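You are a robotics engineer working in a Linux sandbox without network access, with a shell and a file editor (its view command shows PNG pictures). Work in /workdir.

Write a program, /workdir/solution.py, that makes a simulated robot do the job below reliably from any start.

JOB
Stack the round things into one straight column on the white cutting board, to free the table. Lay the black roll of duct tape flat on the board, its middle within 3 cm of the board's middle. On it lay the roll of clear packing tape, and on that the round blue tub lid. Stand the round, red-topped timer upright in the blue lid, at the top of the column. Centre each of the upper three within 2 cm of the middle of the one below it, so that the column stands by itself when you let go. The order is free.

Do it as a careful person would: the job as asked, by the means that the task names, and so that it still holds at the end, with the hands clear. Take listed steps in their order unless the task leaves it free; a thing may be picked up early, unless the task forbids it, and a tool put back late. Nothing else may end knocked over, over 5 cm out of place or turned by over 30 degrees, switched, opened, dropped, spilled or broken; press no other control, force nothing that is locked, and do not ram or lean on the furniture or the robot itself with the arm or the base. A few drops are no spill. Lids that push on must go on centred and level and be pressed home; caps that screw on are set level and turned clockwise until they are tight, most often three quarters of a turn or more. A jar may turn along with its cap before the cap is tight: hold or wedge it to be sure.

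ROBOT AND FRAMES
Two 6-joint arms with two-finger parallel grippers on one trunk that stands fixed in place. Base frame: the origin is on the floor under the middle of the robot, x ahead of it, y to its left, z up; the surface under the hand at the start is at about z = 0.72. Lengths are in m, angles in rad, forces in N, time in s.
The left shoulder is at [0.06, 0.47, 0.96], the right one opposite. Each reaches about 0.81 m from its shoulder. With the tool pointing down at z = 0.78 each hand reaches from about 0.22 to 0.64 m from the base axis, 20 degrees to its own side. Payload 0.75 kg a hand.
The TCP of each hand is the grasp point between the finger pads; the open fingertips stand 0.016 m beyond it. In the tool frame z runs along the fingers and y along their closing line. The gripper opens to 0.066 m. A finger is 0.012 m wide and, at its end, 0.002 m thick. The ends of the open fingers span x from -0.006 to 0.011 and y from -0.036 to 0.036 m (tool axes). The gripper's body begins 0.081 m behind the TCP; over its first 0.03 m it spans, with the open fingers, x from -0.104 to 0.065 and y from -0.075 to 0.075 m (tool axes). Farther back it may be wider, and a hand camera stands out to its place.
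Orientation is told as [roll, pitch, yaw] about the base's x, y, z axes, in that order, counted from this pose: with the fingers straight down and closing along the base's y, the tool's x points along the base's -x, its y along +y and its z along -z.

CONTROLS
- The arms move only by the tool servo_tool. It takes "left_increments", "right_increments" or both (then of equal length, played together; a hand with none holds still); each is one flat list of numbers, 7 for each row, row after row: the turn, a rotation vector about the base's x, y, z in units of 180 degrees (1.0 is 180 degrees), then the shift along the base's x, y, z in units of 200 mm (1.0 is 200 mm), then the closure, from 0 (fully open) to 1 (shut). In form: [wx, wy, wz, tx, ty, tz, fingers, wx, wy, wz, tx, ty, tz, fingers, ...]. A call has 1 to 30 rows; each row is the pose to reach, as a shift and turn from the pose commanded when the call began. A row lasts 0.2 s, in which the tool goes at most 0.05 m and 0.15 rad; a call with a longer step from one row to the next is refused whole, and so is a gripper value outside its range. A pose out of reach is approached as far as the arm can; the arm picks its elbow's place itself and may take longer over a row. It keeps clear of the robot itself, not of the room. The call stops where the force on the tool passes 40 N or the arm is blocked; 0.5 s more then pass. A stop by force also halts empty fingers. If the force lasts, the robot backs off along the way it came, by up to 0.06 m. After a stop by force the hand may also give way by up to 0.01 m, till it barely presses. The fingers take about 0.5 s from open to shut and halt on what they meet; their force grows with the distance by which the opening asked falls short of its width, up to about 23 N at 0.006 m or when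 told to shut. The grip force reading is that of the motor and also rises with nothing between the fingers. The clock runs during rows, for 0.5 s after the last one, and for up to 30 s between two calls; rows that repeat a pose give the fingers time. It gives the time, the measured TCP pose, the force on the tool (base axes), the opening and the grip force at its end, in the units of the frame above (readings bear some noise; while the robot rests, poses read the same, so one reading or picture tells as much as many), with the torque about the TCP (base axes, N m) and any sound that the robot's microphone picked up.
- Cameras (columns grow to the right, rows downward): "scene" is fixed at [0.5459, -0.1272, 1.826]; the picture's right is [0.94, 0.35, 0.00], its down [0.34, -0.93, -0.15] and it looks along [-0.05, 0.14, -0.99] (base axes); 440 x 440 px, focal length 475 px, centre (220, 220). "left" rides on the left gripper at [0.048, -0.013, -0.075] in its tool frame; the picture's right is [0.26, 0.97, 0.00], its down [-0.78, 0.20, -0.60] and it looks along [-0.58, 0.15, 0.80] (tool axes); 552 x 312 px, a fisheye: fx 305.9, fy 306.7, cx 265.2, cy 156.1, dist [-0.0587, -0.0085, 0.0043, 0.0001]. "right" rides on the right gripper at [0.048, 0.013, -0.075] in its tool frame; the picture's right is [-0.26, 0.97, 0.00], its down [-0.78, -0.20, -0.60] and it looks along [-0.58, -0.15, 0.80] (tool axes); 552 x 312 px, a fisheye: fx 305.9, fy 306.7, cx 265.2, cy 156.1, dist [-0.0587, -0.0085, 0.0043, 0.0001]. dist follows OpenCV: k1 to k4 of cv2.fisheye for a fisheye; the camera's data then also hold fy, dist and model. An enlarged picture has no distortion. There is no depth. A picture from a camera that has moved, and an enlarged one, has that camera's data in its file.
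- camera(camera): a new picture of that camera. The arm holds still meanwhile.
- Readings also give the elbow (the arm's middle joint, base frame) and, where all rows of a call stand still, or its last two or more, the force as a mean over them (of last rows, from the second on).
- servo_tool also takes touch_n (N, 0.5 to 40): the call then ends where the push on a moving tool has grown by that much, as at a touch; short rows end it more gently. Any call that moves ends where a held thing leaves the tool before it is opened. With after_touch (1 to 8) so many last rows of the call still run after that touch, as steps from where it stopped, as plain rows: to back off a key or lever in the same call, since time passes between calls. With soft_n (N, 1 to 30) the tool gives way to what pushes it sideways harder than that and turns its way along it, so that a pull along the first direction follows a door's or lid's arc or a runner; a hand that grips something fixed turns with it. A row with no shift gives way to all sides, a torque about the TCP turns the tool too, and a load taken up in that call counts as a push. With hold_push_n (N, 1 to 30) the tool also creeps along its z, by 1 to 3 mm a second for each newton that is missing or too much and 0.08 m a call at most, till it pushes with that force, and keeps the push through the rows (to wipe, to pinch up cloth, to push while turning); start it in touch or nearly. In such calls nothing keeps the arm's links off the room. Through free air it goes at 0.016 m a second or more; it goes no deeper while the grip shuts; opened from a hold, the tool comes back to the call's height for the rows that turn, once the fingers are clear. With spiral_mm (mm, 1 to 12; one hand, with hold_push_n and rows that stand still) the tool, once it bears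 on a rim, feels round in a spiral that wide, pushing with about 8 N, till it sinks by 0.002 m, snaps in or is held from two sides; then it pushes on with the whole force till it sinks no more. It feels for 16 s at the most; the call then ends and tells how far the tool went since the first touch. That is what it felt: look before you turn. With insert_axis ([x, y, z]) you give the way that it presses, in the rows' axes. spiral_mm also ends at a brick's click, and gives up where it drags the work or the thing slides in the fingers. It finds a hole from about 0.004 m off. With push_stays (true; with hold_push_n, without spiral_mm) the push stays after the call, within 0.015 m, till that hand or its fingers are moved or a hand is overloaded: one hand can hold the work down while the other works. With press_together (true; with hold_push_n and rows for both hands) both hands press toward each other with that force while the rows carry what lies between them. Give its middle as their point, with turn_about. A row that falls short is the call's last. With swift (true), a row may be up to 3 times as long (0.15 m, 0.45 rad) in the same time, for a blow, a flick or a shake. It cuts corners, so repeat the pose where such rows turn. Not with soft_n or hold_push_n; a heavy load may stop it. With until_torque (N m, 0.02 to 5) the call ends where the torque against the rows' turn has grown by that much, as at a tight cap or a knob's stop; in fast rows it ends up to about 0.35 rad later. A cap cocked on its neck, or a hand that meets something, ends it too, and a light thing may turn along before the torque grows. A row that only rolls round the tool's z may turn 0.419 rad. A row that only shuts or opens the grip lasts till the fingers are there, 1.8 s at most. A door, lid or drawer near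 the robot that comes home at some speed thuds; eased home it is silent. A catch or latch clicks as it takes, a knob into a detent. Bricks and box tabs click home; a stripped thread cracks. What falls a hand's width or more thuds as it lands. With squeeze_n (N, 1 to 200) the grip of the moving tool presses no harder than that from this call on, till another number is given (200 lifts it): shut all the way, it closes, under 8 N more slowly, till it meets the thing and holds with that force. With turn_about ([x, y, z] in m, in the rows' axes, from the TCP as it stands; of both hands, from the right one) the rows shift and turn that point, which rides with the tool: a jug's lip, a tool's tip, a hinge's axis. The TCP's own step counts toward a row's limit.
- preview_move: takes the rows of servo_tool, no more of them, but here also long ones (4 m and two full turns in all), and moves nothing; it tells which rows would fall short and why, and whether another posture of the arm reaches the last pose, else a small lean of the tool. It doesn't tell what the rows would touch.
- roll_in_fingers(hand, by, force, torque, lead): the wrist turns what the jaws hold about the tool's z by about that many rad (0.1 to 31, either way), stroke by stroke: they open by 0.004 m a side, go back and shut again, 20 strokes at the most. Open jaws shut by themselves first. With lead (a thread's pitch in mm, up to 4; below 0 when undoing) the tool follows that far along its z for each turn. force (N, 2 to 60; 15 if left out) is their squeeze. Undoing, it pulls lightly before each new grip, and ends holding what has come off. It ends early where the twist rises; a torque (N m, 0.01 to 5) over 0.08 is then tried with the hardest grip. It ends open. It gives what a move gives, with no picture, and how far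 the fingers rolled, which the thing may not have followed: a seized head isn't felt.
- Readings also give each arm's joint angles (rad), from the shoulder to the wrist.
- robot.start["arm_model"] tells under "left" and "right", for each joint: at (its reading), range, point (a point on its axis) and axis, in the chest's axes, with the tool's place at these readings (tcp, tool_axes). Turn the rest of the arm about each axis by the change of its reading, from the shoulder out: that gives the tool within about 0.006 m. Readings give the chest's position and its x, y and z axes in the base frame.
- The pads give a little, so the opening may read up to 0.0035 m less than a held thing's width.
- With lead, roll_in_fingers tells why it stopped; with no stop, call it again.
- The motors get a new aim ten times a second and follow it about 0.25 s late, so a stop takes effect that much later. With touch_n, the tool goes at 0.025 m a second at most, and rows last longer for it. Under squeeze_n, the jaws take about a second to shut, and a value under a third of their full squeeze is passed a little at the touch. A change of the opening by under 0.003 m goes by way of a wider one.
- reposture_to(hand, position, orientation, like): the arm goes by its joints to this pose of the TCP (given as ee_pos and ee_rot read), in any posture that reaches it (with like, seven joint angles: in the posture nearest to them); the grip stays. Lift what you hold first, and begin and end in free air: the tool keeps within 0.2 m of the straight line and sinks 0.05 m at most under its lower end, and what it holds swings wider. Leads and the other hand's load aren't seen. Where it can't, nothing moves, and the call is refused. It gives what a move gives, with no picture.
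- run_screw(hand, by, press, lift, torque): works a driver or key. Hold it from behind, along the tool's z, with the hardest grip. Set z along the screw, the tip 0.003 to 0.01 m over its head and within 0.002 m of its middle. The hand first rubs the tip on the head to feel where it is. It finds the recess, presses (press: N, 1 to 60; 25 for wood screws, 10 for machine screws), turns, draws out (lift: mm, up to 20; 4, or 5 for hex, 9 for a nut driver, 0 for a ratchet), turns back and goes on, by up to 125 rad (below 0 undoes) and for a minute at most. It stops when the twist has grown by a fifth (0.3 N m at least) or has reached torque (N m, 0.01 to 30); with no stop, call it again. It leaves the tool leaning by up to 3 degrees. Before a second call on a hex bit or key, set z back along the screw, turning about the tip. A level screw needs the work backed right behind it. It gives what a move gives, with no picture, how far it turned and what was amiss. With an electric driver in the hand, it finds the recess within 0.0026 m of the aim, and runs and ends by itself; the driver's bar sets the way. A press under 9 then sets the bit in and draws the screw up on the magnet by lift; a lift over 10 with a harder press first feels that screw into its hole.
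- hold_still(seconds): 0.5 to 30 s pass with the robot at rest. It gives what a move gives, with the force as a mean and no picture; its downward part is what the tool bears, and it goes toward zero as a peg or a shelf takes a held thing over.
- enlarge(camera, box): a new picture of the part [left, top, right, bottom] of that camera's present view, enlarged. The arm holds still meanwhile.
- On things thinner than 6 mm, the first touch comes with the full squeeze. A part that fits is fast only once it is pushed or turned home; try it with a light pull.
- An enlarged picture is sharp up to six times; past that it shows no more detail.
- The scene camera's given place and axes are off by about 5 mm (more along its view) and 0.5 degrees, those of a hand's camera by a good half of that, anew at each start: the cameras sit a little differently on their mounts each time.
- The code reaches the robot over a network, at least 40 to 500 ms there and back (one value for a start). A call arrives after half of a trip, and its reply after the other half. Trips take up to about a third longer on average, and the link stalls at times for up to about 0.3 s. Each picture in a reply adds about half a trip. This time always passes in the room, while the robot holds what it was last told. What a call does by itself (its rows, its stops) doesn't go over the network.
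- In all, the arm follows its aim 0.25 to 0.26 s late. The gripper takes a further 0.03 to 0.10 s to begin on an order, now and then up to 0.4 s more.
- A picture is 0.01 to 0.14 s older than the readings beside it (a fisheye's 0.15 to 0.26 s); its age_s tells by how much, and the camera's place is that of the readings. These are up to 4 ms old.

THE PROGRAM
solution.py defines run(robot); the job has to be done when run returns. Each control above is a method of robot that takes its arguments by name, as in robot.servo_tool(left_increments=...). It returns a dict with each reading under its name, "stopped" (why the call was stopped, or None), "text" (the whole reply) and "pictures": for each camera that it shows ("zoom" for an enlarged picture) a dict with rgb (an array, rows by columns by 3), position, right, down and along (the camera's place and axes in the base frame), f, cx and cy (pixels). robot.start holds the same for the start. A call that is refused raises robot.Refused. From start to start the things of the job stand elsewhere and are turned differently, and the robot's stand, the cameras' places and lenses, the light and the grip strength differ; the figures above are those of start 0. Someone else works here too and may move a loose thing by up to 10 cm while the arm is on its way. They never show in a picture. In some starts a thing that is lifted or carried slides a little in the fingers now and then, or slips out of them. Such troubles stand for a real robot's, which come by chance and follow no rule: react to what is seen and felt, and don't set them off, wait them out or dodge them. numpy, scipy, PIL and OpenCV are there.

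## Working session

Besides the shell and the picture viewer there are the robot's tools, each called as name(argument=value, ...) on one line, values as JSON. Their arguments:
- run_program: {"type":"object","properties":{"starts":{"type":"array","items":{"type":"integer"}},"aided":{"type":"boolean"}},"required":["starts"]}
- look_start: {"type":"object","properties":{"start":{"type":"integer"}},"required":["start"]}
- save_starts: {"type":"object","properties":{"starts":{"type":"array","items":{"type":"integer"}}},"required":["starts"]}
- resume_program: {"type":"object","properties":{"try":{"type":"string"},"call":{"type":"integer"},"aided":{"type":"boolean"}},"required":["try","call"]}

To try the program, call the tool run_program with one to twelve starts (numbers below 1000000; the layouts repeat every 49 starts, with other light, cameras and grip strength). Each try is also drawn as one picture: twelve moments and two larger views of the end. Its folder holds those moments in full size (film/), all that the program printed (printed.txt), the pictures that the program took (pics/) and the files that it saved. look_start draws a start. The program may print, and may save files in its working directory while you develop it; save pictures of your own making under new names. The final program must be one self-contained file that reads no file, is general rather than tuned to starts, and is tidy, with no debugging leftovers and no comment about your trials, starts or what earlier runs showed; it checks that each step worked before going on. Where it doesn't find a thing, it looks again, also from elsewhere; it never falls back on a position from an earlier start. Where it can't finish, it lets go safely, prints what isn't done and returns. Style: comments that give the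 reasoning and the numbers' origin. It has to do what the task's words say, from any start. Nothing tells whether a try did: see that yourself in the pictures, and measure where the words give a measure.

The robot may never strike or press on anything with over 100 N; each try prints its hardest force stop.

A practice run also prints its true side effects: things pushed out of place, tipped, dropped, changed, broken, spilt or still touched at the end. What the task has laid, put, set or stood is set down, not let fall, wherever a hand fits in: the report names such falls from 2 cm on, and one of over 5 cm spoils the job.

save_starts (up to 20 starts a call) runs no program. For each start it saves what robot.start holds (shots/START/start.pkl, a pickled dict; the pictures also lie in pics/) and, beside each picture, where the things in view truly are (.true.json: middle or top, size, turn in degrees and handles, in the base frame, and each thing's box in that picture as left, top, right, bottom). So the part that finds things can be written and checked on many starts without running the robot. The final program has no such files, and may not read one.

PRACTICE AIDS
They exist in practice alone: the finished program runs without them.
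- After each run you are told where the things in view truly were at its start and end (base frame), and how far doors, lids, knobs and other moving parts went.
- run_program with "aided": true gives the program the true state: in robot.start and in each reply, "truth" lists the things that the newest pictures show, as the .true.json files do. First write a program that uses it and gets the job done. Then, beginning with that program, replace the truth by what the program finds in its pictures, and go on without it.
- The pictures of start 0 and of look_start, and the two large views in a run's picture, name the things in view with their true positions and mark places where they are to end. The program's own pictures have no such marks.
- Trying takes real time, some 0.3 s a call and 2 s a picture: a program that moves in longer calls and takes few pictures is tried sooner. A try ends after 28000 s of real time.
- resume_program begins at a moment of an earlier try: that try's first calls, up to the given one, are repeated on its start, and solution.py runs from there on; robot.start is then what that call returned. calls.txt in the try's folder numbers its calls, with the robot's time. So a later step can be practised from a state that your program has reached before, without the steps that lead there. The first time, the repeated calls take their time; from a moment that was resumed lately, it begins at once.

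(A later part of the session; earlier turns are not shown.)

View /workdir/dev/a.png

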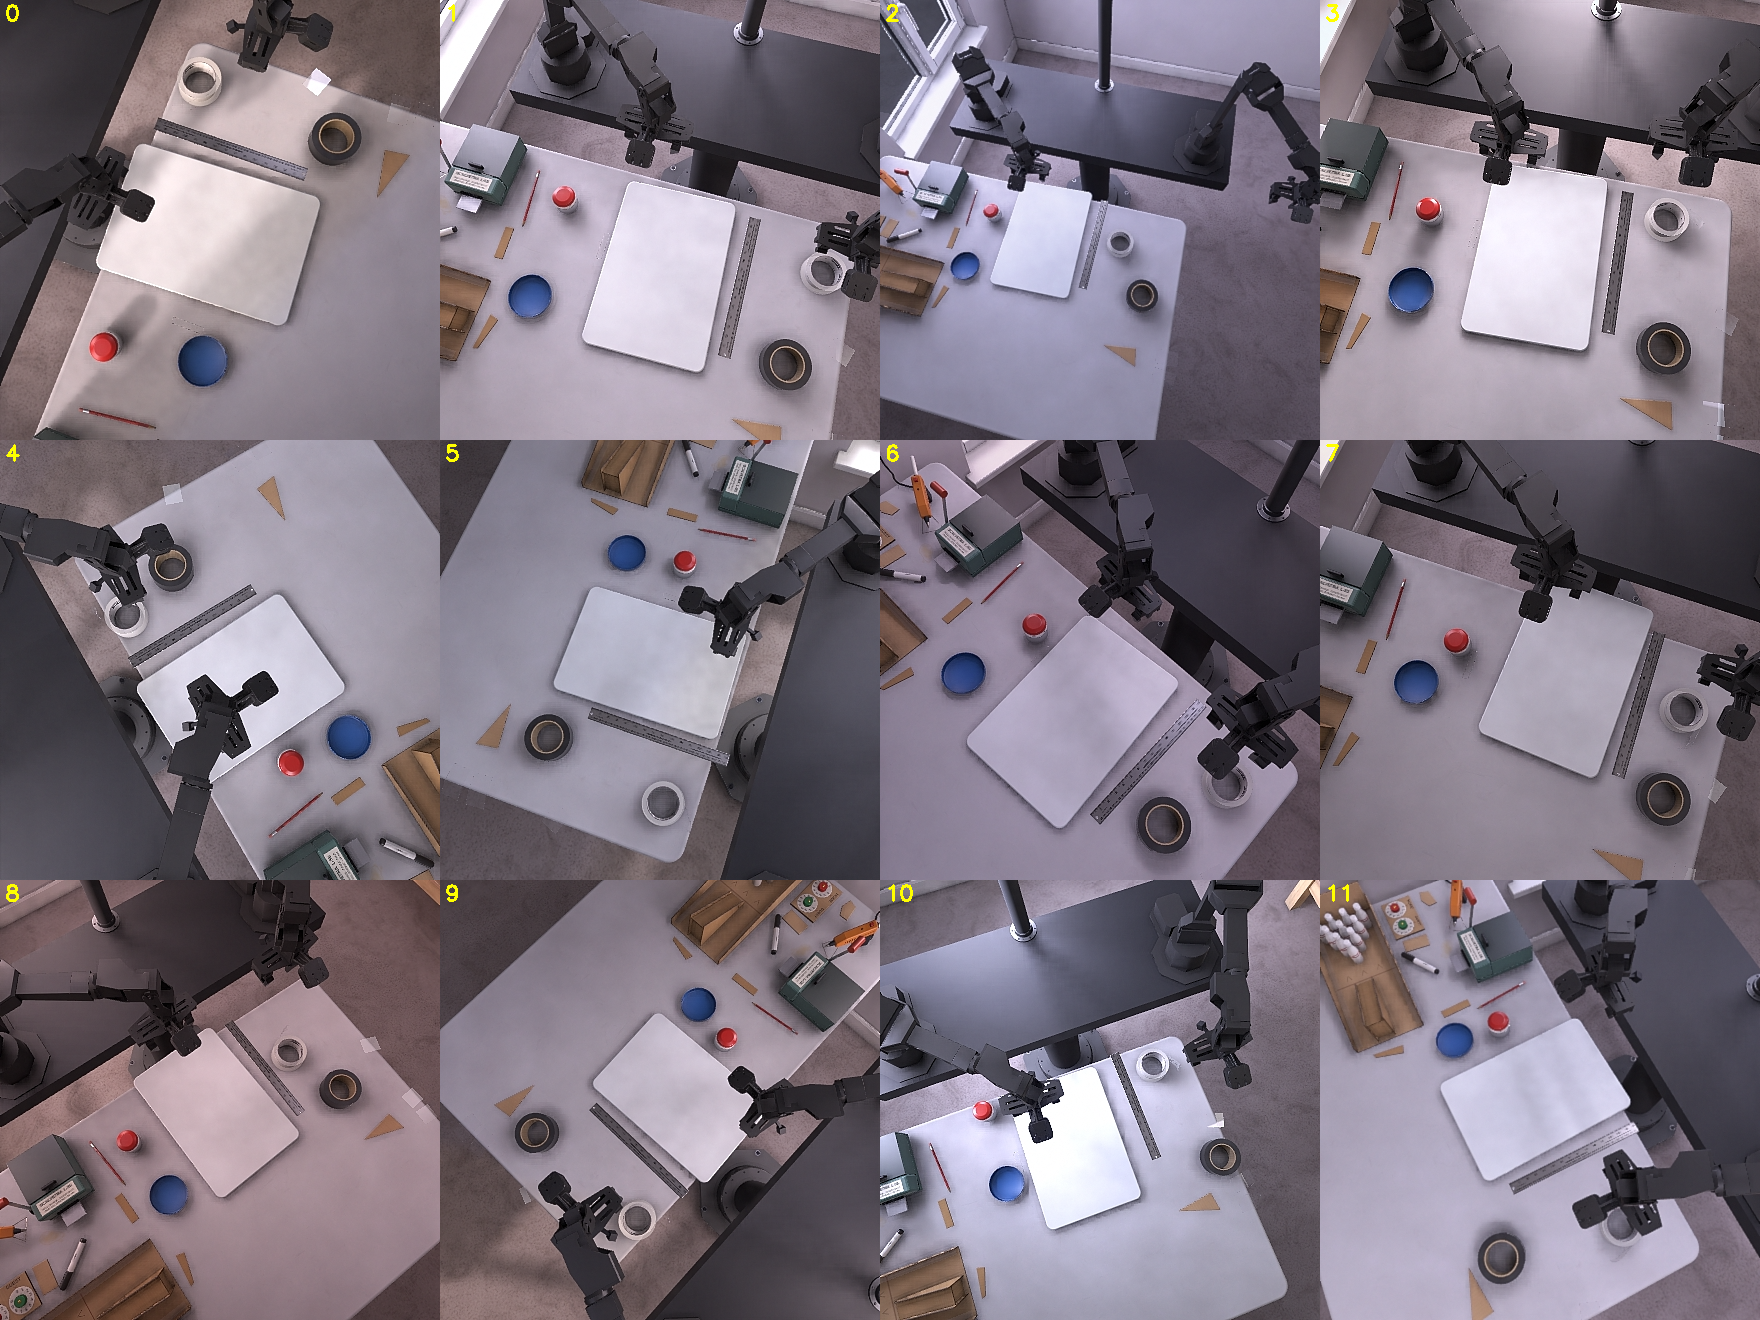

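View /workdir/dev/b.png

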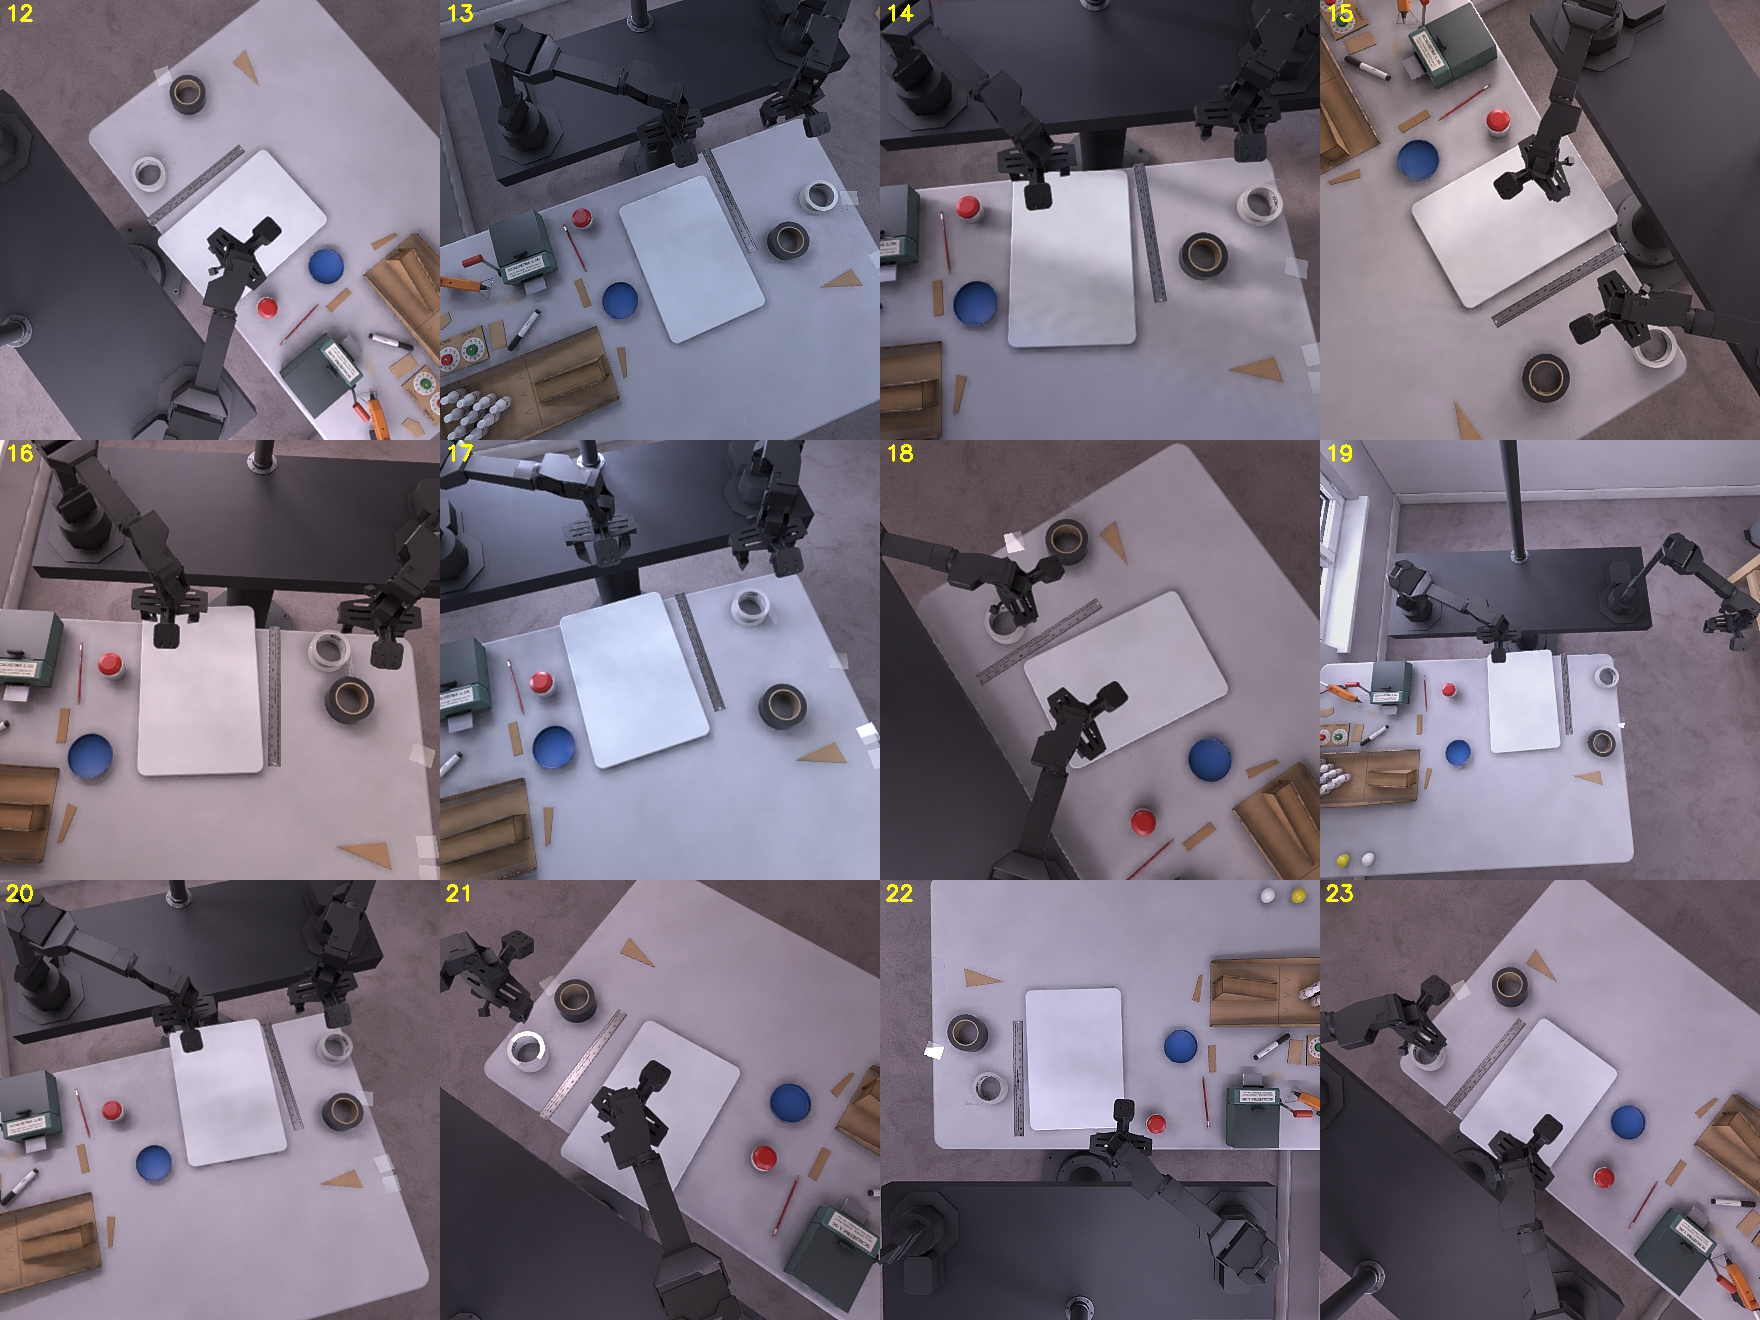

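```bash
cd /workdir; python3 - <<'E'
import json,pickle,glob
import numpy as np
np.set_printoptions(precision=3,suppress=True,linewidth=200)
D={}
for i in range(39):
    T={}
    for c in ['scene','left','right']:
        for x in json.load(open(f'/workdir/shots/{i}/pics/000_{c}.true.json'))['things']:
            if 'centre' in x and 'size' in x: T[x['name']]=x
    s=pickle.load(open(f'/workdir/shots/{i}/start.pkl','rb'))
    row=[]
    for n in ['duct tape','packing tape roll','tub lid','kitchen timer','cutting board']:
        row.append(str(T[n]['centre'][:2]) if n in T else 'NONE')
    print(i,*row,T['cutting board']['yaw'],T['cutting board']['foot_top_z'], np.round(s['left_ee_pos'],2),np.round(s['right_ee_pos'],2))
    for n,x in T.items(): D.setdefault(n,[]).append(x['centre']+x['size'])
for n,v in D.items():
    v=np.array(v);print(n,len(v),v.min(0),v.max(0))
E
```

```text
0 [0.681, 0.3] [0.332, 0.326] [0.565, -0.283] [0.354, -0.324] [0.479, -0.006] -88.0 [0.72, 0.731] [0.46 0.33 0.98] [ 0.29 -0.04  0.92]
1 [0.67, 0.301] [0.419, 0.355] [0.69, -0.357] [0.418, -0.36] [0.525, -0.048] -88.0 [0.72, 0.731] [0.45 0.3  0.97] [ 0.33 -0.12  1.01]
2 [0.675, 0.358] [0.492, 0.235] [0.723, -0.336] [0.491, -0.306] [0.529, -0.075] -88.0 [0.72, 0.731] [0.3  0.74 0.96] [ 0.4  -0.11  0.96]
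3 [0.696, 0.288] [0.373, 0.262] [0.684, -0.336] [0.481, -0.346] [0.518, -0.048] -88.0 [0.72, 0.731] [0.37 0.2  1.04] [ 0.4  -0.13  0.96]
4 [0.486, 0.243] [0.32, 0.191] [0.647, -0.371] [0.485, -0.343] [0.479, -0.122] -88.0 [0.72, 0.731] [0.38 0.18 0.99] [ 0.39 -0.15  0.98]
5 [0.686, 0.256] [0.358, 0.31] [0.684, -0.307] [0.514, -0.319] [0.512, -0.03] -89.0 [0.72, 0.731] [0.29 0.75 1.01] [ 0.35 -0.08  0.99]
6 [0.596, 0.325] [0.428, 0.37] [0.678, -0.274] [0.469, -0.231] [0.549, -0.001] -85.0 [0.72, 0.731] [0.44 0.31 1.01] [ 0.35 -0.04  0.96]
7 [0.66, 0.324] [0.446, 0.317] [0.594, -0.333] [0.468, -0.267] [0.438, 0.02] -93.0 [0.72, 0.731] [0.42 0.32 0.95] [ 0.35 -0.06  1.  ]
8 [0.659, 0.292] [0.473, 0.236] [0.614, -0.314] [0.422, -0.325] [0.479, -0.056] -88.0 [0.72, 0.731] [0.36 0.21 1.04] [ 0.34 -0.09  1.02]
9 [0.754, 0.347] [0.37, 0.319] [0.683, -0.277] [0.544, -0.245] [0.529, -0.029] -88.0 [0.72, 0.731] [0.46 0.33 0.99] [ 0.34 -0.09  0.92]
10 [0.712, 0.342] [0.355, 0.252] [0.554, -0.325] [0.313, -0.32] [0.512, -0.087] 89.0 [0.72, 0.731] [0.43 0.31 1.02] [ 0.4  -0.13  0.97]
11 [0.735, 0.321] [0.433, 0.381] [0.618, -0.282] [0.483, -0.262] [0.479, -0.029] -88.0 [0.72, 0.731] [0.44 0.31 0.97] [ 0.28 -0.06  1.02]
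12 [0.617, 0.272] [0.359, 0.144] [0.609, -0.429] [0.385, -0.407] [0.479, -0.178] -88.0 [0.72, 0.731] [0.42 0.77 0.95] [ 0.39 -0.22  1.04]
13 [0.657, 0.17] [0.563, 0.326] [0.638, -0.382] [0.361, -0.408] [0.584, -0.131] -88.0 [0.72, 0.731] [0.37 0.19 0.99] [ 0.34 -0.11  1.01]
14 [0.548, 0.193] [0.427, 0.367] [0.6, -0.387] [0.359, -0.391] [0.5, -0.139] 85.0 [0.72, 0.731] [0.37 0.2  1.03] [ 0.38 -0.17  0.96]
15 [0.6, 0.22] [0.33, 0.287] [0.615, -0.429] [0.384, -0.408] [0.466, -0.177] 91.0 [0.72, 0.731] [0.39 0.15 0.98] [ 0.38 -0.17  0.95]
16 [0.473, 0.248] [0.338, 0.2] [0.648, -0.4] [0.418, -0.375] [0.449, -0.142] 95.0 [0.72, 0.731] [0.4 0.2 1. ] [ 0.37 -0.2   0.96]
17 [0.686, 0.32] [0.379, 0.343] [0.626, -0.287] [0.458, -0.283] [0.479, -0.046] -88.0 [0.72, 0.731] [0.41 0.28 1.03] [ 0.29 -0.04  1.01]
18 [0.616, 0.245] [0.358, 0.144] [0.604, -0.444] [0.377, -0.474] [0.545, -0.149] -97.0 [0.72, 0.731] [0.41 0.09 0.96] [ 0.36 -0.21  0.99]
19 [0.688, 0.339] [0.392, 0.391] [0.703, -0.301] [0.427, -0.341] [0.479, -0.008] -88.0 [0.72, 0.731] [0.27 0.77 0.99] [ 0.28 -0.07  1.03]
20 [0.629, 0.339] [0.415, 0.384] [0.642, -0.271] [0.459, -0.36] [0.463, 0.001] -94.0 [0.72, 0.731] [0.39 0.24 1.03] [ 0.35 -0.08  0.98]
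21 [0.592, 0.327] [0.391, 0.342] [0.673, -0.339] [0.496, -0.351] [0.448, -0.039] 93.0 [0.72, 0.731] [0.41 0.29 1.03] [ 0.35 -0.07  0.98]
22 [0.651, 0.365] [0.475, 0.295] [0.614, -0.326] [0.362, -0.243] [0.571, 0.02] 92.0 [0.72, 0.731] [0.27 0.76 0.94] [ 0.34 -0.11  0.98]
23 [0.703, 0.256] [0.368, 0.319] [0.603, -0.314] [0.418, -0.356] [0.479, -0.049] -88.0 [0.72, 0.731] [0.4  0.24 1.03] [ 0.33 -0.12  1.01]
24 [0.678, 0.237] [0.397, 0.353] [0.666, -0.296] [0.408, -0.341] [0.464, -0.069] -90.0 [0.72, 0.731] [0.42 0.25 1.  ] [ 0.34 -0.09  1.01]
25 [0.6, 0.246] [0.344, 0.235] [0.539, -0.424] [0.349, -0.398] [0.479, -0.132] -88.0 [0.72, 0.731] [0.32 0.15 1.04] [ 0.37 -0.19  0.99]
26 [0.67, 0.31] [0.341, 0.353] [0.545, -0.271] [0.414, -0.388] [0.479, -0.015] -88.0 [0.72, 0.731] [0.37 0.2  1.04] [ 0.34 -0.09  1.02]
27 [0.714, 0.294] [0.457, 0.328] [0.487, -0.367] [0.359, -0.364] [0.479, -0.107] -88.0 [0.72, 0.731] [0.45 0.31 0.99] [ 0.33 -0.12  1.04]
28 [0.535, 0.399] [0.375, 0.384] [0.624, -0.305] [0.382, -0.31] [0.556, -0.013] -87.0 [0.72, 0.731] [0.45 0.37 1.02] [ 0.28 -0.07  0.95]
29 [0.751, 0.335] [0.368, 0.36] [0.677, -0.269] [0.462, -0.26] [0.588, 0.057] 91.0 [0.72, 0.731] [0.26 0.77 1.01] [ 0.35 -0.07  1.  ]
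30 [0.725, 0.255] [0.444, 0.254] [0.666, -0.351] [0.545, -0.345] [0.48, -0.112] -92.0 [0.72, 0.731] [0.31 0.73 0.95] [ 0.39 -0.15  0.95]
31 [0.615, 0.315] [0.393, 0.326] [0.609, -0.338] [0.404, -0.334] [0.479, -0.004] -88.0 [0.72, 0.731] [0.39 0.28 0.99] [ 0.4  -0.11  0.96]
32 [0.511, 0.208] [0.348, 0.249] [0.651, -0.388] [0.434, -0.352] [0.479, -0.136] -88.0 [0.72, 0.731] [0.33 0.14 0.99] [ 0.4  -0.14  0.97]
33 [0.537, 0.363] [0.33, 0.299] [0.642, -0.294] [0.427, -0.334] [0.448, 0.002] -88.0 [0.72, 0.731] [0.4  0.33 0.94] [ 0.29 -0.04  0.92]
34 [0.627, 0.273] [0.461, 0.311] [0.556, -0.375] [0.396, -0.372] [0.529, -0.135] -88.0 [0.72, 0.731] [0.31 0.74 1.  ] [ 0.33 -0.12  0.99]
35 [0.664, 0.255] [0.419, 0.327] [0.674, -0.32] [0.49, -0.361] [0.543, -0.061] -93.0 [0.72, 0.731] [0.44 0.31 0.98] [ 0.34 -0.1   0.99]
36 [0.66, 0.292] [0.409, 0.25] [0.679, -0.38] [0.406, -0.378] [0.466, -0.118] -85.0 [0.72, 0.731] [0.31 0.73 1.03] [ 0.34 -0.09  1.  ]
37 [0.679, 0.32] [0.356, 0.266] [0.569, -0.346] [0.429, -0.301] [0.479, -0.021] -88.0 [0.72, 0.731] [0.29 0.75 1.02] [ 0.41 -0.09  0.94]
38 [0.56, 0.296] [0.383, 0.353] [0.558, -0.378] [0.361, -0.324] [0.491, -0.041] 86.0 [0.72, 0.731] [0.45 0.29 0.99] [ 0.34 -0.09  0.92]
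duct tape 39 [0.473 0.17  0.744 0.115 0.115 0.048] [0.754 0.399 0.744 0.115 0.115 0.048]
packing tape roll 39 [0.32  0.144 0.744 0.105 0.105 0.048] [0.563 0.391 0.744 0.105 0.105 0.048]
tub lid 39 [ 0.487 -0.444  0.729  0.11   0.108  0.018] [ 0.723 -0.269  0.729  0.11   0.108  0.018]
kitchen timer 39 [ 0.313 -0.474  0.737  0.062  0.062  0.034] [ 0.545 -0.231  0.737  0.062  0.062  0.034]
cutting board 39 [ 0.438 -0.178  0.726  0.314  0.46   0.012] [0.588 0.057 0.726 0.314 0.46  0.012]
steel ruler 38 [0.408 0.029 0.721 0.383 0.032 0.002] [0.506 0.214 0.721 0.383 0.032 0.002]
tape strip 10 [0.494 0.323 0.72  0.03  0.048 0.001] [0.594 0.523 0.72  0.03  0.048 0.001]
pencil 19 [ 0.33  -0.565  0.724  0.172  0.008  0.008] [ 0.48  -0.365  0.724  0.172  0.008  0.008]
cardboard strip 3 [ 0.575 -0.485  0.722  0.09   0.024  0.003] [ 0.575 -0.435  0.722  0.09   0.024  0.003]
three-cornered cardboard offcut 1 [0.745 0.17  0.722 0.12  0.06  0.003] [0.745 0.17  0.722 0.12  0.06  0.003]
tape machine 1 [ 0.408 -0.555  0.76   0.144  0.237  0.08 ] [ 0.408 -0.555  0.76   0.144  0.237  0.08 ]
```

```bash
cd /workdir; cat > dev/base0.py <<'E'
import numpy as np, cv2, pickle, time
from scipy.spatial.transform import Rotation as Rot
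np.set_printoptions(precision=4,suppress=True,linewidth=200)
DOWN=np.diag([-1.,1.,-1.])
LOG=[]
def rmat(rpy): return Rot.from_euler('xyz',rpy).as_matrix()@DOWN
def orient(yaw,tilt): return (Rot.from_euler('z',yaw)*Rot.from_euler('y',-tilt)).as_matrix()@DOWN
class Bot:
    def __init__(s,robot):
        s.r=robot; s.last=dict(robot.start); s.grip={'left':0.,'right':0.}; s.truth={}
        s.note('start',robot.start)
    def note(s,tag,rep):
        for k,v in rep.items():
            if k not in('pictures','truth'): s.last[k]=v
        tr=rep.get('truth')
        if tr:
            if isinstance(tr,dict): tr=tr.get('things',tr)
            for t in tr:
                if 'centre' in t: s.truth[t['name']]=t
        LOG.append((tag,rep)); return rep
    def pose(s,h): return np.array(s.last[h+'_ee_pos']),rmat(s.last[h+'_ee_rot'])
    def move(s,h,p,R=None,grip=None,step=0.04,**kw):
        p0,R0=s.pose(h); R=R0 if R is None else R
        if grip is not None: s.grip[h]=grip
        d=np.array(p)-p0; w=Rot.from_matrix(R@R0.T).as_rotvec()
        n=int(max(1,np.ceil(np.linalg.norm(d)/step),np.ceil(np.linalg.norm(w)/0.13)))
        rows=[]
        for i in range(1,n+1): rows+=[*(w*i/n/np.pi),*(d*i/n/0.2),s.grip[h]]
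        t=time.time()
        rep=s.note('move',s.r.servo_tool(**{h+'_increments':[float(x) for x in rows]},**kw))
        p1,R1=s.pose(h)
        print(h,'move',np.array(p),'err',p1-p,np.degrees(Rot.from_matrix(R1@R.T).as_rotvec()).round(1),'F',rep[h+'_contact_force'],'w',rep[h+'_width'],rep['stopped'],list(rep['pictures']),'t',rep['time_s'])
        return rep
    def cam(s,c,tag='cam'): return s.note(tag,s.r.camera(camera=c))
    def zoom(s,c,box,tag='zoom'): return s.note(tag,s.r.enlarge(camera=c,box=[int(b) for b in box]))
def proj(c,P):
    d=np.array(P)-c['position']; return np.array([c['cx']+c['f']*(d@c['right'])/(d@c['along']),c['cy']+c['f']*(d@c['down'])/(d@c['along'])])
def save(): pickle.dump(LOG,open('log.pkl','wb'))
E
cat > dev/e1.py <<'E'
def run(robot):
    b=Bot(robot); sc=robot.start['pictures']['scene']
    print(type(robot.start['truth']),robot.start['truth'])
    try:
        for n in ['duct tape','packing tape roll','tub lid','kitchen timer']:
            u=proj(sc,b.truth[n]['centre']); r=b.zoom('scene',[u[0]-37,u[1]-37,u[0]+37,u[1]+37])
            print({k:(v if k!='rgb' else v.shape) for k,v in r['pictures']['zoom'].items()})
        print(r['text'])
        T=np.array(b.truth['kitchen timer']['centre'])
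        r=b.move('right',[T[0],T[1],0.92],orient(0.4,0)); print(r['text'])
        b.move('right',[T[0],T[1],0.83],orient(0.4,0)); b.cam('right')
        b.move('right',[T[0]-0.04,T[1]+0.04,0.81],orient(-0.8,0.6)); b.cam('right')
        b.move('right',[T[0]-0.04,T[1]+0.04,0.90],orient(-0.8,0.6))
        T=np.array(b.truth['tub lid']['centre'])
        b.move('right',[T[0],T[1]-0.05,0.90],orient(0,0.5))
        b.move('right',[T[0],T[1]-0.05,0.80],orient(0,0.5)); b.cam('right')
        T=np.array(b.truth['packing tape roll']['centre'])
        b.move('left',[T[0],T[1]+0.045,0.85],orient(0,0)); b.cam('left')
        b.move('left',[T[0]+0.03,T[1]+0.035,0.82],orient(-0.8,0.6)); b.cam('left')
        T=np.array(b.truth['duct tape']['centre'])
        b.move('left',[T[0],T[1]+0.048,0.83],orient(0,0.6)); b.cam('left')
        b.move('left',[T[0],T[1]+0.048,0.83],orient(0,0.6),grip=1.); b.cam('left')
        b.zoom('left',[150,0,400,200])
        print(robot.preview_move(left_increments=[0,0,0,1,0,0,0])['text'])
    finally: save()
E
cat dev/base0.py dev/e1.py > solution.py
```

```text
(no output)
```

run_program(starts=[0], aided=true)

```text
start 0: the program ran to its end; ended at 22 s after 23 calls; force stops 0; side effects: none; picture: runs/003_start0/film.png
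truly, at the start (base frame, m): duct tape middle [0.681, 0.3, 0.744], turned -73.0 degrees; cutting board top [0.479, -0.006, 0.731], turned -88.0 degrees; packing tape roll middle [0.332, 0.326, 0.744], turned 116.0 degrees; tub lid middle [0.565, -0.283, 0.729], turned 90.0 degrees; kitchen timer middle [0.354, -0.324, 0.737], turned -108.0 degrees; cutting board middle [0.479, -0.006, 0.726], turned -88.0 degrees; loose tape end middle [0.32, 0.256, 0.744], turned to 0.0 degrees (shut -12.0, open 100.0); steel ruler middle [0.456, 0.201, 0.721], turned -179.0 degrees; tape strip middle [0.594, 0.423, 0.72], turned -110.0 degrees; timer dial middle [0.354, -0.324, 0.768], turned to 0.0 degrees (shut 0.0, open 355.0)
truly, at the end (base frame, m): duct tape middle [0.681, 0.3, 0.744], turned -73.0 degrees; cutting board top [0.479, -0.006, 0.731], turned -88.0 degrees; packing tape roll middle [0.332, 0.326, 0.744], turned 116.0 degrees; tub lid middle [0.565, -0.283, 0.729], turned 90.0 degrees; kitchen timer middle [0.354, -0.324, 0.737], turned -108.0 degrees; tape strip middle [0.594, 0.423, 0.72], turned -110.0 degrees; bend of the front tape strip middle [0.6, 0.438, 0.72], turned to -0.2 degrees (shut 0.0, open 100.0); end of the front tape strip middle [0.604, 0.451, 0.72], turned to -0.1 degrees (shut 0.0, open 150.0); cardboard strip middle [0.575, -0.485, 0.722], turned 3.0 degrees; tape strip middle [0.812, 0.421, 0.72], turned -86.0 degrees; three-cornered cardboard offcut middle [0.845, 0.27, 0.722], turned -82.0 degrees; bend of the middle tape strip middle [0.81, 0.445, 0.72], turned to -1.9 degrees (shut 0.0, open 100.0); end of the middle tape strip middle [0.809, 0.464, 0.712], turned to -24.0 degrees (shut 0.0, open 150.0); pencil middle [0.43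, -0.465, 0.724], turned 7.0 degrees; timer dial middle [0.354, -0.324, 0.768], turned to 0.0 degrees (shut 0.0, open 355.0); tape strip middle [0.876, 0.42, 0.72], turned -93.0 degrees
truly, parts that move: loose tape end turns from -12 (shut) to 100 (open) degrees: 0 at the start, 0 to 0 on the way, 0 at the end; timer dial turns from 0 (shut) to 355 (open) degrees: 0 at the start, 0 to 0 on the way, 0 at the end; tape machine cover turns from 0 (shut) to 105 (open) degrees: -0 at the start, -0 to -0 on the way, -0 at the end; tape machine lever turns from 0 (shut) to 65 (open) degrees: -0 at the start, -0 to -0 on the way, -0 at the end; end of the front tape strip turns from 0 (shut) to 150 (open) degrees: -0.1 at the start, -0.1 to -0.1 on the way, -0.1 at the end; end of the middle tape strip turns from 0 (shut) to 150 (open) degrees: -24 at the start, -24 to -24 on the way, -24 at the end; end of the back tape strip turns from 0 (shut) to 150 (open) degrees: -23.9 at the start, -23.9 to -23.9 on the way, -23.9 at the end; bend of the front tape strip turns from 0 (shut) to 100 (open) degrees: -0.2 at the start, -0.2 to -0.2 on the way, -0.2 at the end
1, 'cy': -624.3, 'age_s': 0.101, 'rgb': (440, 440, 3)}
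{'position': array([ 0.5459, -0.1272,  1.826 ]), 'right': array([0.9384, 0.3456, 0.    ]), 'down': array([ 0.3415, -0.9273, -0.153 ]), 'along': array([-0.0529,  0.1436, -0.9882]), 'f': 2823.4, 'cx': 885.9, 'cy': -535.1, 'age_s': 0.111, 'rgb': (440, 440, 3)}
5.95 times; it has an f, cx and cy of its own
right move [ 0.354 -0.324  0.92 ] err [-0.0003  0.0031  0.0021] [0.4 1.5 0.1] F [13.7, 7.5, 1.2] w 0.0659 None [] t 3.1
time_s: 3.1
left_ee_pos: [0.4621, 0.3253, 0.9758]
left_ee_rot: [0.005, 0.01, -0.002]
left_contact_force: [3.5, -1.1, 2.8]
left_moment: [0.18, 0.26, 0.03]
left_width: 0.066
left_finger_force: 0.0
left_joint angles: [0.346, 0.262, 0.0, 1.504, 0.0, 1.386, 0.342]
left_elbow: [0.1863, 0.4247, 1.2348]
right_ee_pos: [0.3537, -0.3209, 0.9221]
right_ee_rot: [0.017, 0.021, 0.402]
right_contact_force: [13.7, 7.5, 1.2]
right_moment: [-0.26, 0.34, 0.01]
right_width: 0.0659
right_finger_force: 0.2
right_joint angles: [0.459, 0.023, 0.0, 2.019, 0.021, 1.119, 0.047]
right_elbow: [0.1192, -0.4398, 1.2592]
right joints allow a turn about the tool's z of: [2.967, -2.967]
chest position: [-0.0002, 0.0, 0.96]
chest axes: [[1.0, 0.0, 0.0], [0.0, 1.0, 0.0], [0.0, 0.0, 1.0]]
right move [ 0.354 -0.324  0.83 ] err [ 0.0014 -0.0007  0.01  ] [ 0.8 -1.3 -0.2] F [3.7, 1.6, 6.7] w 0.0659 None [] t 4.4
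right move [ 0.314 -0.284  0.81 ] err [-0.003  -0.0047 -0.0035] [-0.3  0.6  0.4] F [-6.1, -11.0, 3.1] w 0.0659 None [] t 7.5
right move [ 0.314 -0.284  0.9  ] err [-0.0001 -0.0012 -0.0097] [-1.8  0.9 -0.4] F [-0.5, -3.0, -10.2] w 0.0659 None [] t 9.1
right move [ 0.565 -0.333  0.9  ] err [-0.0042  0.0042  0.0031] [ 1.8  1.2 -0.1] F [-14.9, -4.6, 0.4] w 0.0659 None [] t 11.2
right move [ 0.565 -0.333  0.8  ] err [0.0049 0.0017 0.0072] [ 0.5 -0.5 -0.1] F [5.3, 2.0, 6.1] w 0.0659 None [] t 12.4
left move [0.332 0.371 0.85 ] err [-0.0002 -0.0002  0.003 ] [ 0.2  0.4 -0.1] F [12.4, -3.8, -4.2] w 0.066 None [] t 14.3
left move [0.362 0.361 0.82 ] err [ 0.0022 -0.0002  0.0065] [-0.8 -0.8 -0.4] F [3.7, -2.0, 4.3] w 0.066 None [] t 16.8
left move [0.681 0.348 0.83 ] err [-0.0066  0.0021 -0.0108] [-0.3  1.   0.3] F [-20.3, 6.1, 2.7] w 0.066 None [] t 19.3
left move [0.681 0.348 0.83 ] err [ 0.0013  0.     -0.0003] [0.1 0.2 0.2] F [-22.5, 5.2, 2.8] w 0.0 None [] t 20.9
left hand would fall short: row 1 (row 1: joint 2 at its end (1 is at the shoulder); short by 0.121 m and 0.0 rad; no clear posture reaches the last pose from here)
```

```bash
cd /workdir; ls -R runs/003_start0 | head -80; cat > dev/mont.py <<'E'
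import sys,cv2,numpy as np
def mont(ims,out,cols=3,labels=None):
    H=max(i.shape[0] for i in ims);W=max(i.shape[1] for i in ims)
    o=[]
    for k,i in enumerate(ims):
        c=np.zeros((H,W,3),np.uint8);c[:i.shape[0],:i.shape[1]]=i
        if labels: cv2.putText(c,str(labels[k]),(4,14),0,0.45,(0,255,255),1)
        o.append(c)
    while len(o)%cols:o.append(o[0]*0)
    cv2.imwrite(out,np.vstack([np.hstack(o[i:i+cols]) for i in range(0,len(o),cols)]))
if __name__=='__main__':
    mont([cv2.imread(f) for f in sys.argv[3:]],sys.argv[1],int(sys.argv[2]),[f.split('/')[-1] for f in sys.argv[3:]])
E
python3 dev/mont.py dev/a.png 4 $(ls runs/003_start0/pics/*zoom*.png | head -4); python3 dev/mont.py dev/b.png 3 $(ls runs/003_start0/pics/*{right,left}.png | grep -v 000_) $(ls runs/003_start0/pics/*zoom*.png | tail -1)
```

```text
runs/003_start0:
calls.txt
film
film.png
log.pkl
pics
printed.txt
solution.py

runs/003_start0/film:
00_0s.png
01_0s.png
02_8s.png
03_8s.png
04_8s.png
05_13s.png
06_13s.png
07_19s.png
08_19s.png
09_19s.png
10_22s.png
11_22s.png

runs/003_start0/pics:
000_left.json
000_left.png
000_right.json
000_right.png
000_scene.json
000_scene.png
001_zoom.json
001_zoom.png
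002_zoom.json
002_zoom.png
003_zoom.json
003_zoom.png
004_zoom.json
004_zoom.png
007_right.json
007_right.png
010_right.json
010_right.png
014_right.json
014_right.png
017_left.json
017_left.png
019_left.json
019_left.png
022_left.json
022_left.png
024_left.json
024_left.png
025_zoom.json
025_zoom.png
```

View /workdir/dev/a.png

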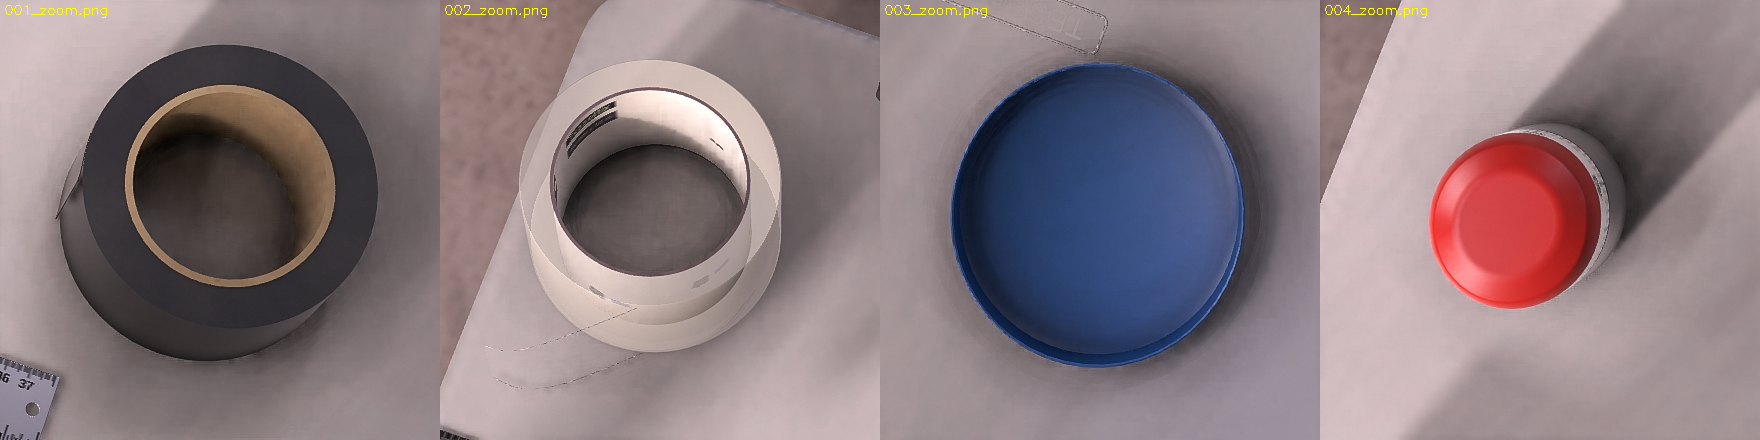

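View /workdir/dev/b.png

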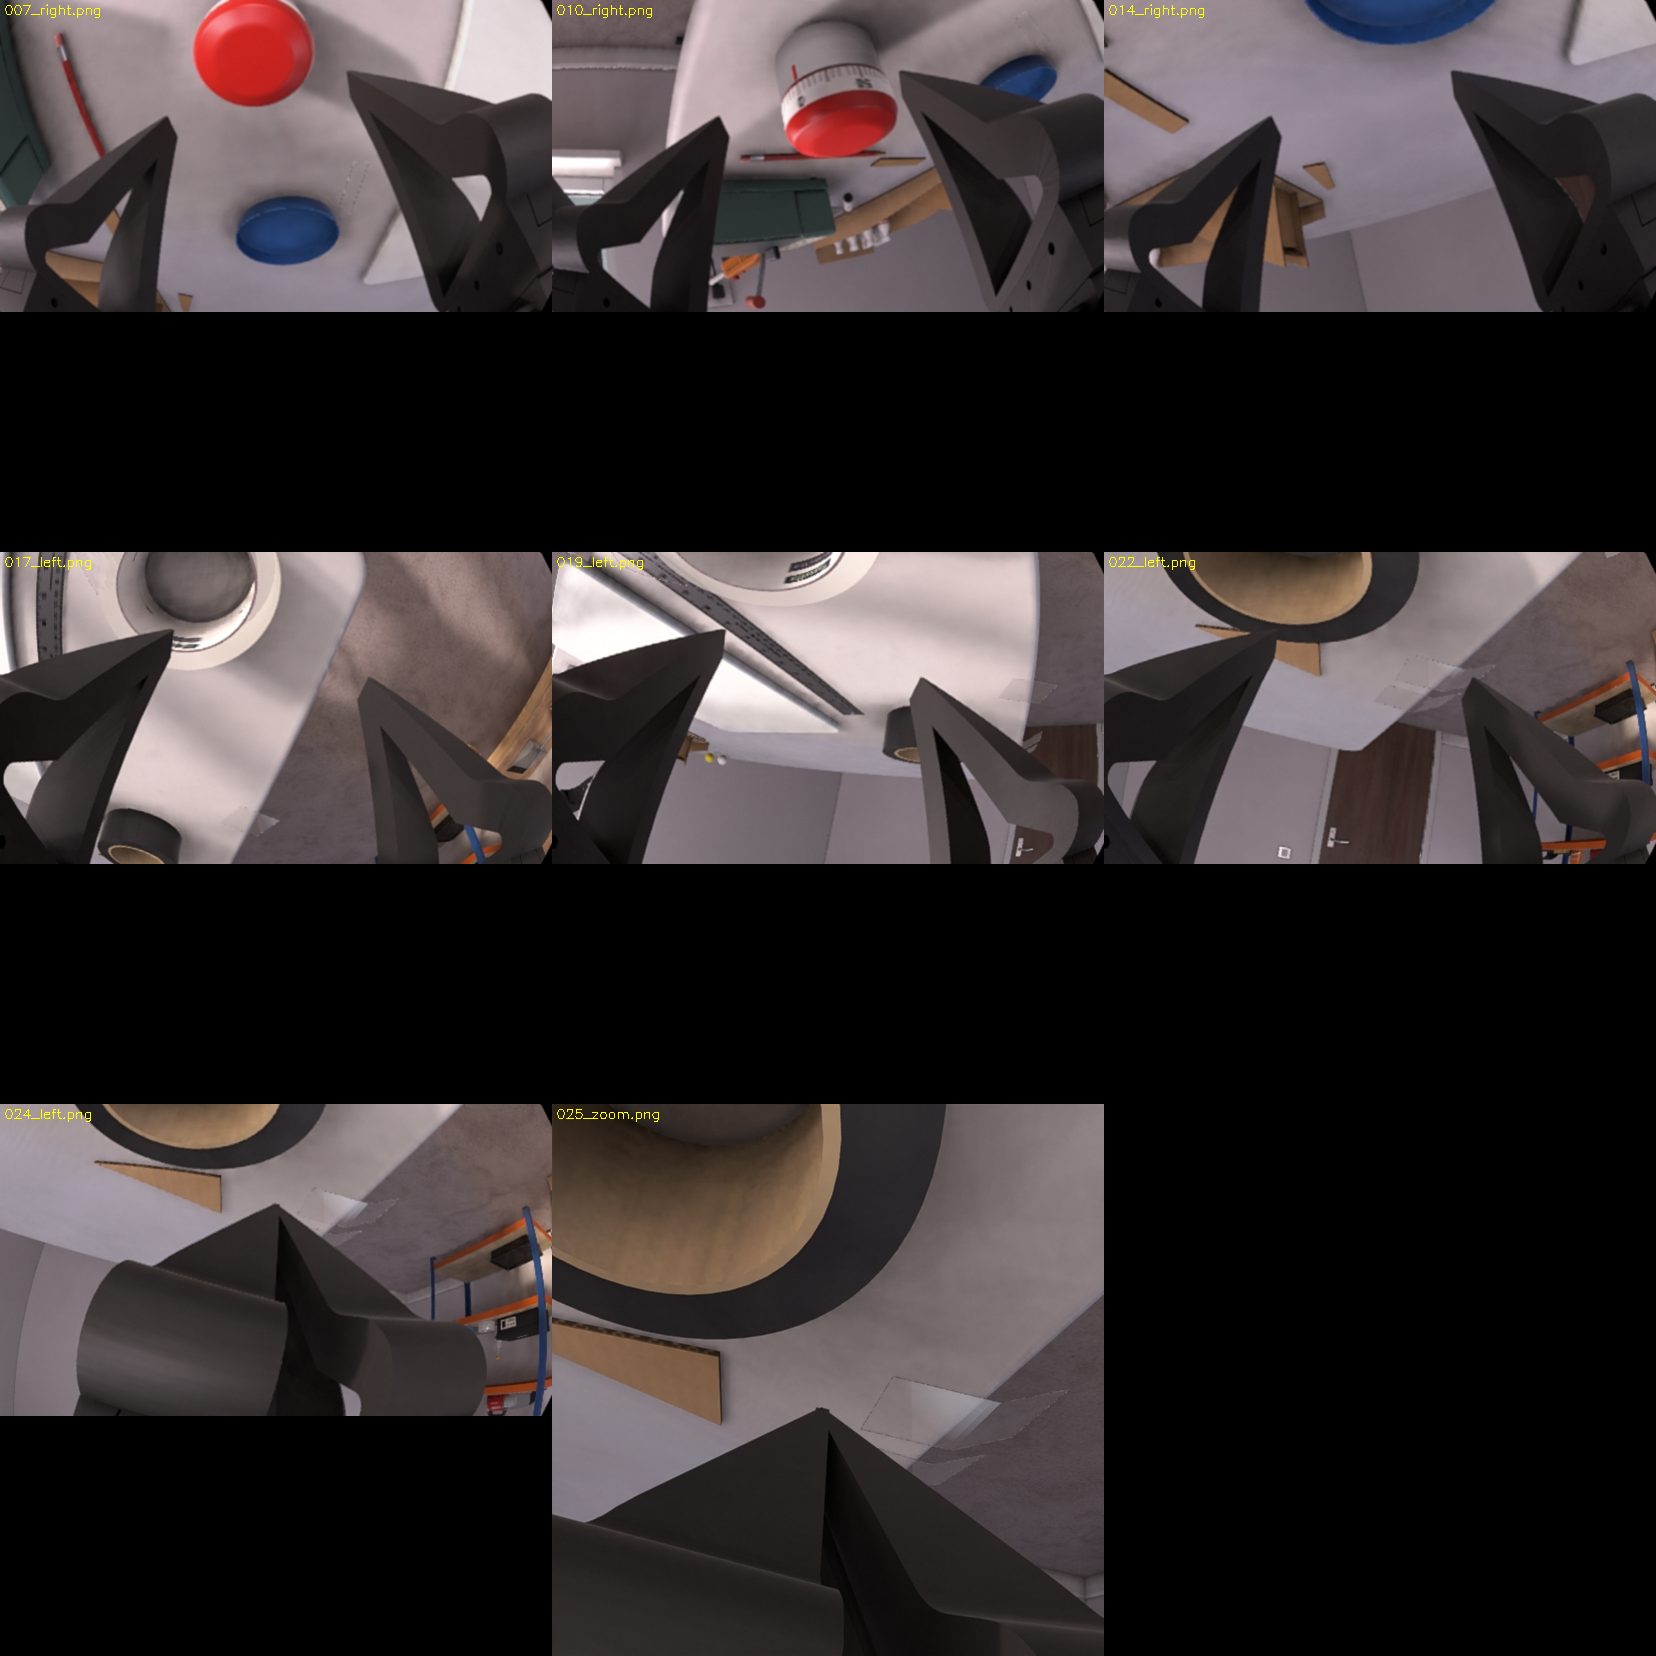

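```bash
cd /workdir; cat >> dev/base0.py <<'E'
def goto(b,h,p,R=None,tol=0.002,tries=3,**kw):
    b.move(h,p,R,**kw)
    for _ in range(tries):
        if np.linalg.norm(b.pose(h)[0]-p)<tol: break
        b.move(h,p,R)
def fingers(b,h,g,n=5,**kw):
    b.grip[h]=g
    r=b.note('grip',b.r.servo_tool(**{h+'_increments':[0,0,0,0,0,0,g]*n},**kw)); print('  grip',g,'w',r[h+'_width'],'f',r[h+'_finger_force'],'F',r[h+'_contact_force'],r['stopped']); return r
def report(b,h,n,tag):
    b.cam('scene',tag); t=b.truth[n]; p,R=b.pose(h)
    print('>>',tag,n,t['centre'],'tilt',t.get('tilt'),'yaw',t['yaw'],t['foot_top_z'],'in tool',R.T@(np.array(t['centre'])-p),'world',np.array(t['centre'])-p)
E
cat > dev/e2.py <<'E'
def pinch(b,h,n,rm,zt,yaw,tilt,side,dest,yaw2,fwd=0.0):
    C=np.array(b.truth[n]['centre']); R=orient(yaw,tilt)
    off=lambda y: side*rm*np.array([-np.sin(y),np.cos(y),0])+fwd*np.array([np.cos(y),np.sin(y),0])
    P=np.array([C[0],C[1],zt])+off(yaw)
    b.move(h,P+[0,0,0.1],R,grip=0.); goto(b,h,P+[0,0,0.05]-0.01*R[:,2],R); goto(b,h,P,R); b.cam(h,'pre')
    fingers(b,h,1.); report(b,h,n,'closed'); b.cam(h,'closed')
    b.move(h,P+[0,0,0.05],R); report(b,h,n,'lifted'); b.cam(h,'lifted')
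    Q=np.array([dest[0],dest[1],zt+dest[2]])+off(yaw2); R2=orient(yaw2,tilt)
    goto(b,h,Q+[0,0,0.04],R2); report(b,h,n,'carried')
    b.move(h,Q+[0,0,0.015],R2)
    b.move(h,Q-[0,0,0.015],R2,touch_n=4,step=0.005); report(b,h,n,'down')
    fingers(b,h,0.3); b.move(h,Q+[0,0,0.1],R2); report(b,h,n,'released')
def run(robot):
    b=Bot(robot)
    try:
        b.move('right',[0.25,-0.3,0.98],orient(0.5,0))
        pinch(b,'left','duct tape',0.048,0.754,-0.27,0.6,1,[0.6,0.3,0],-0.3)
        pinch(b,'left','duct tape',0.048,0.754,-0.3,0.8,1,[0.58,0.3,0],-0.3)
        pinch(b,'left','duct tape',0.048,0.754,-0.3,0.0,1,[0.58,0.3,0],-0.3)
        pinch(b,'left','duct tape',0.048,0.754,-0.3,0.4,1,[0.479,-0.006,0.0115],-0.8)
        pinch(b,'left','packing tape roll',0.045,0.754,-0.4,0.6,1,[0.479,-0.006,0.0595],-0.8)
        b.move('left',[0.35,0.3,0.98],orient(-0.5,0))
        pinch(b,'right','tub lid',0.054,0.742,0.3,0.5,-1,[0.479,-0.006,0.1075],0.8)
    finally: save()
E
cat dev/base0.py dev/e2.py > solution.py
```

```text
(no output)
```

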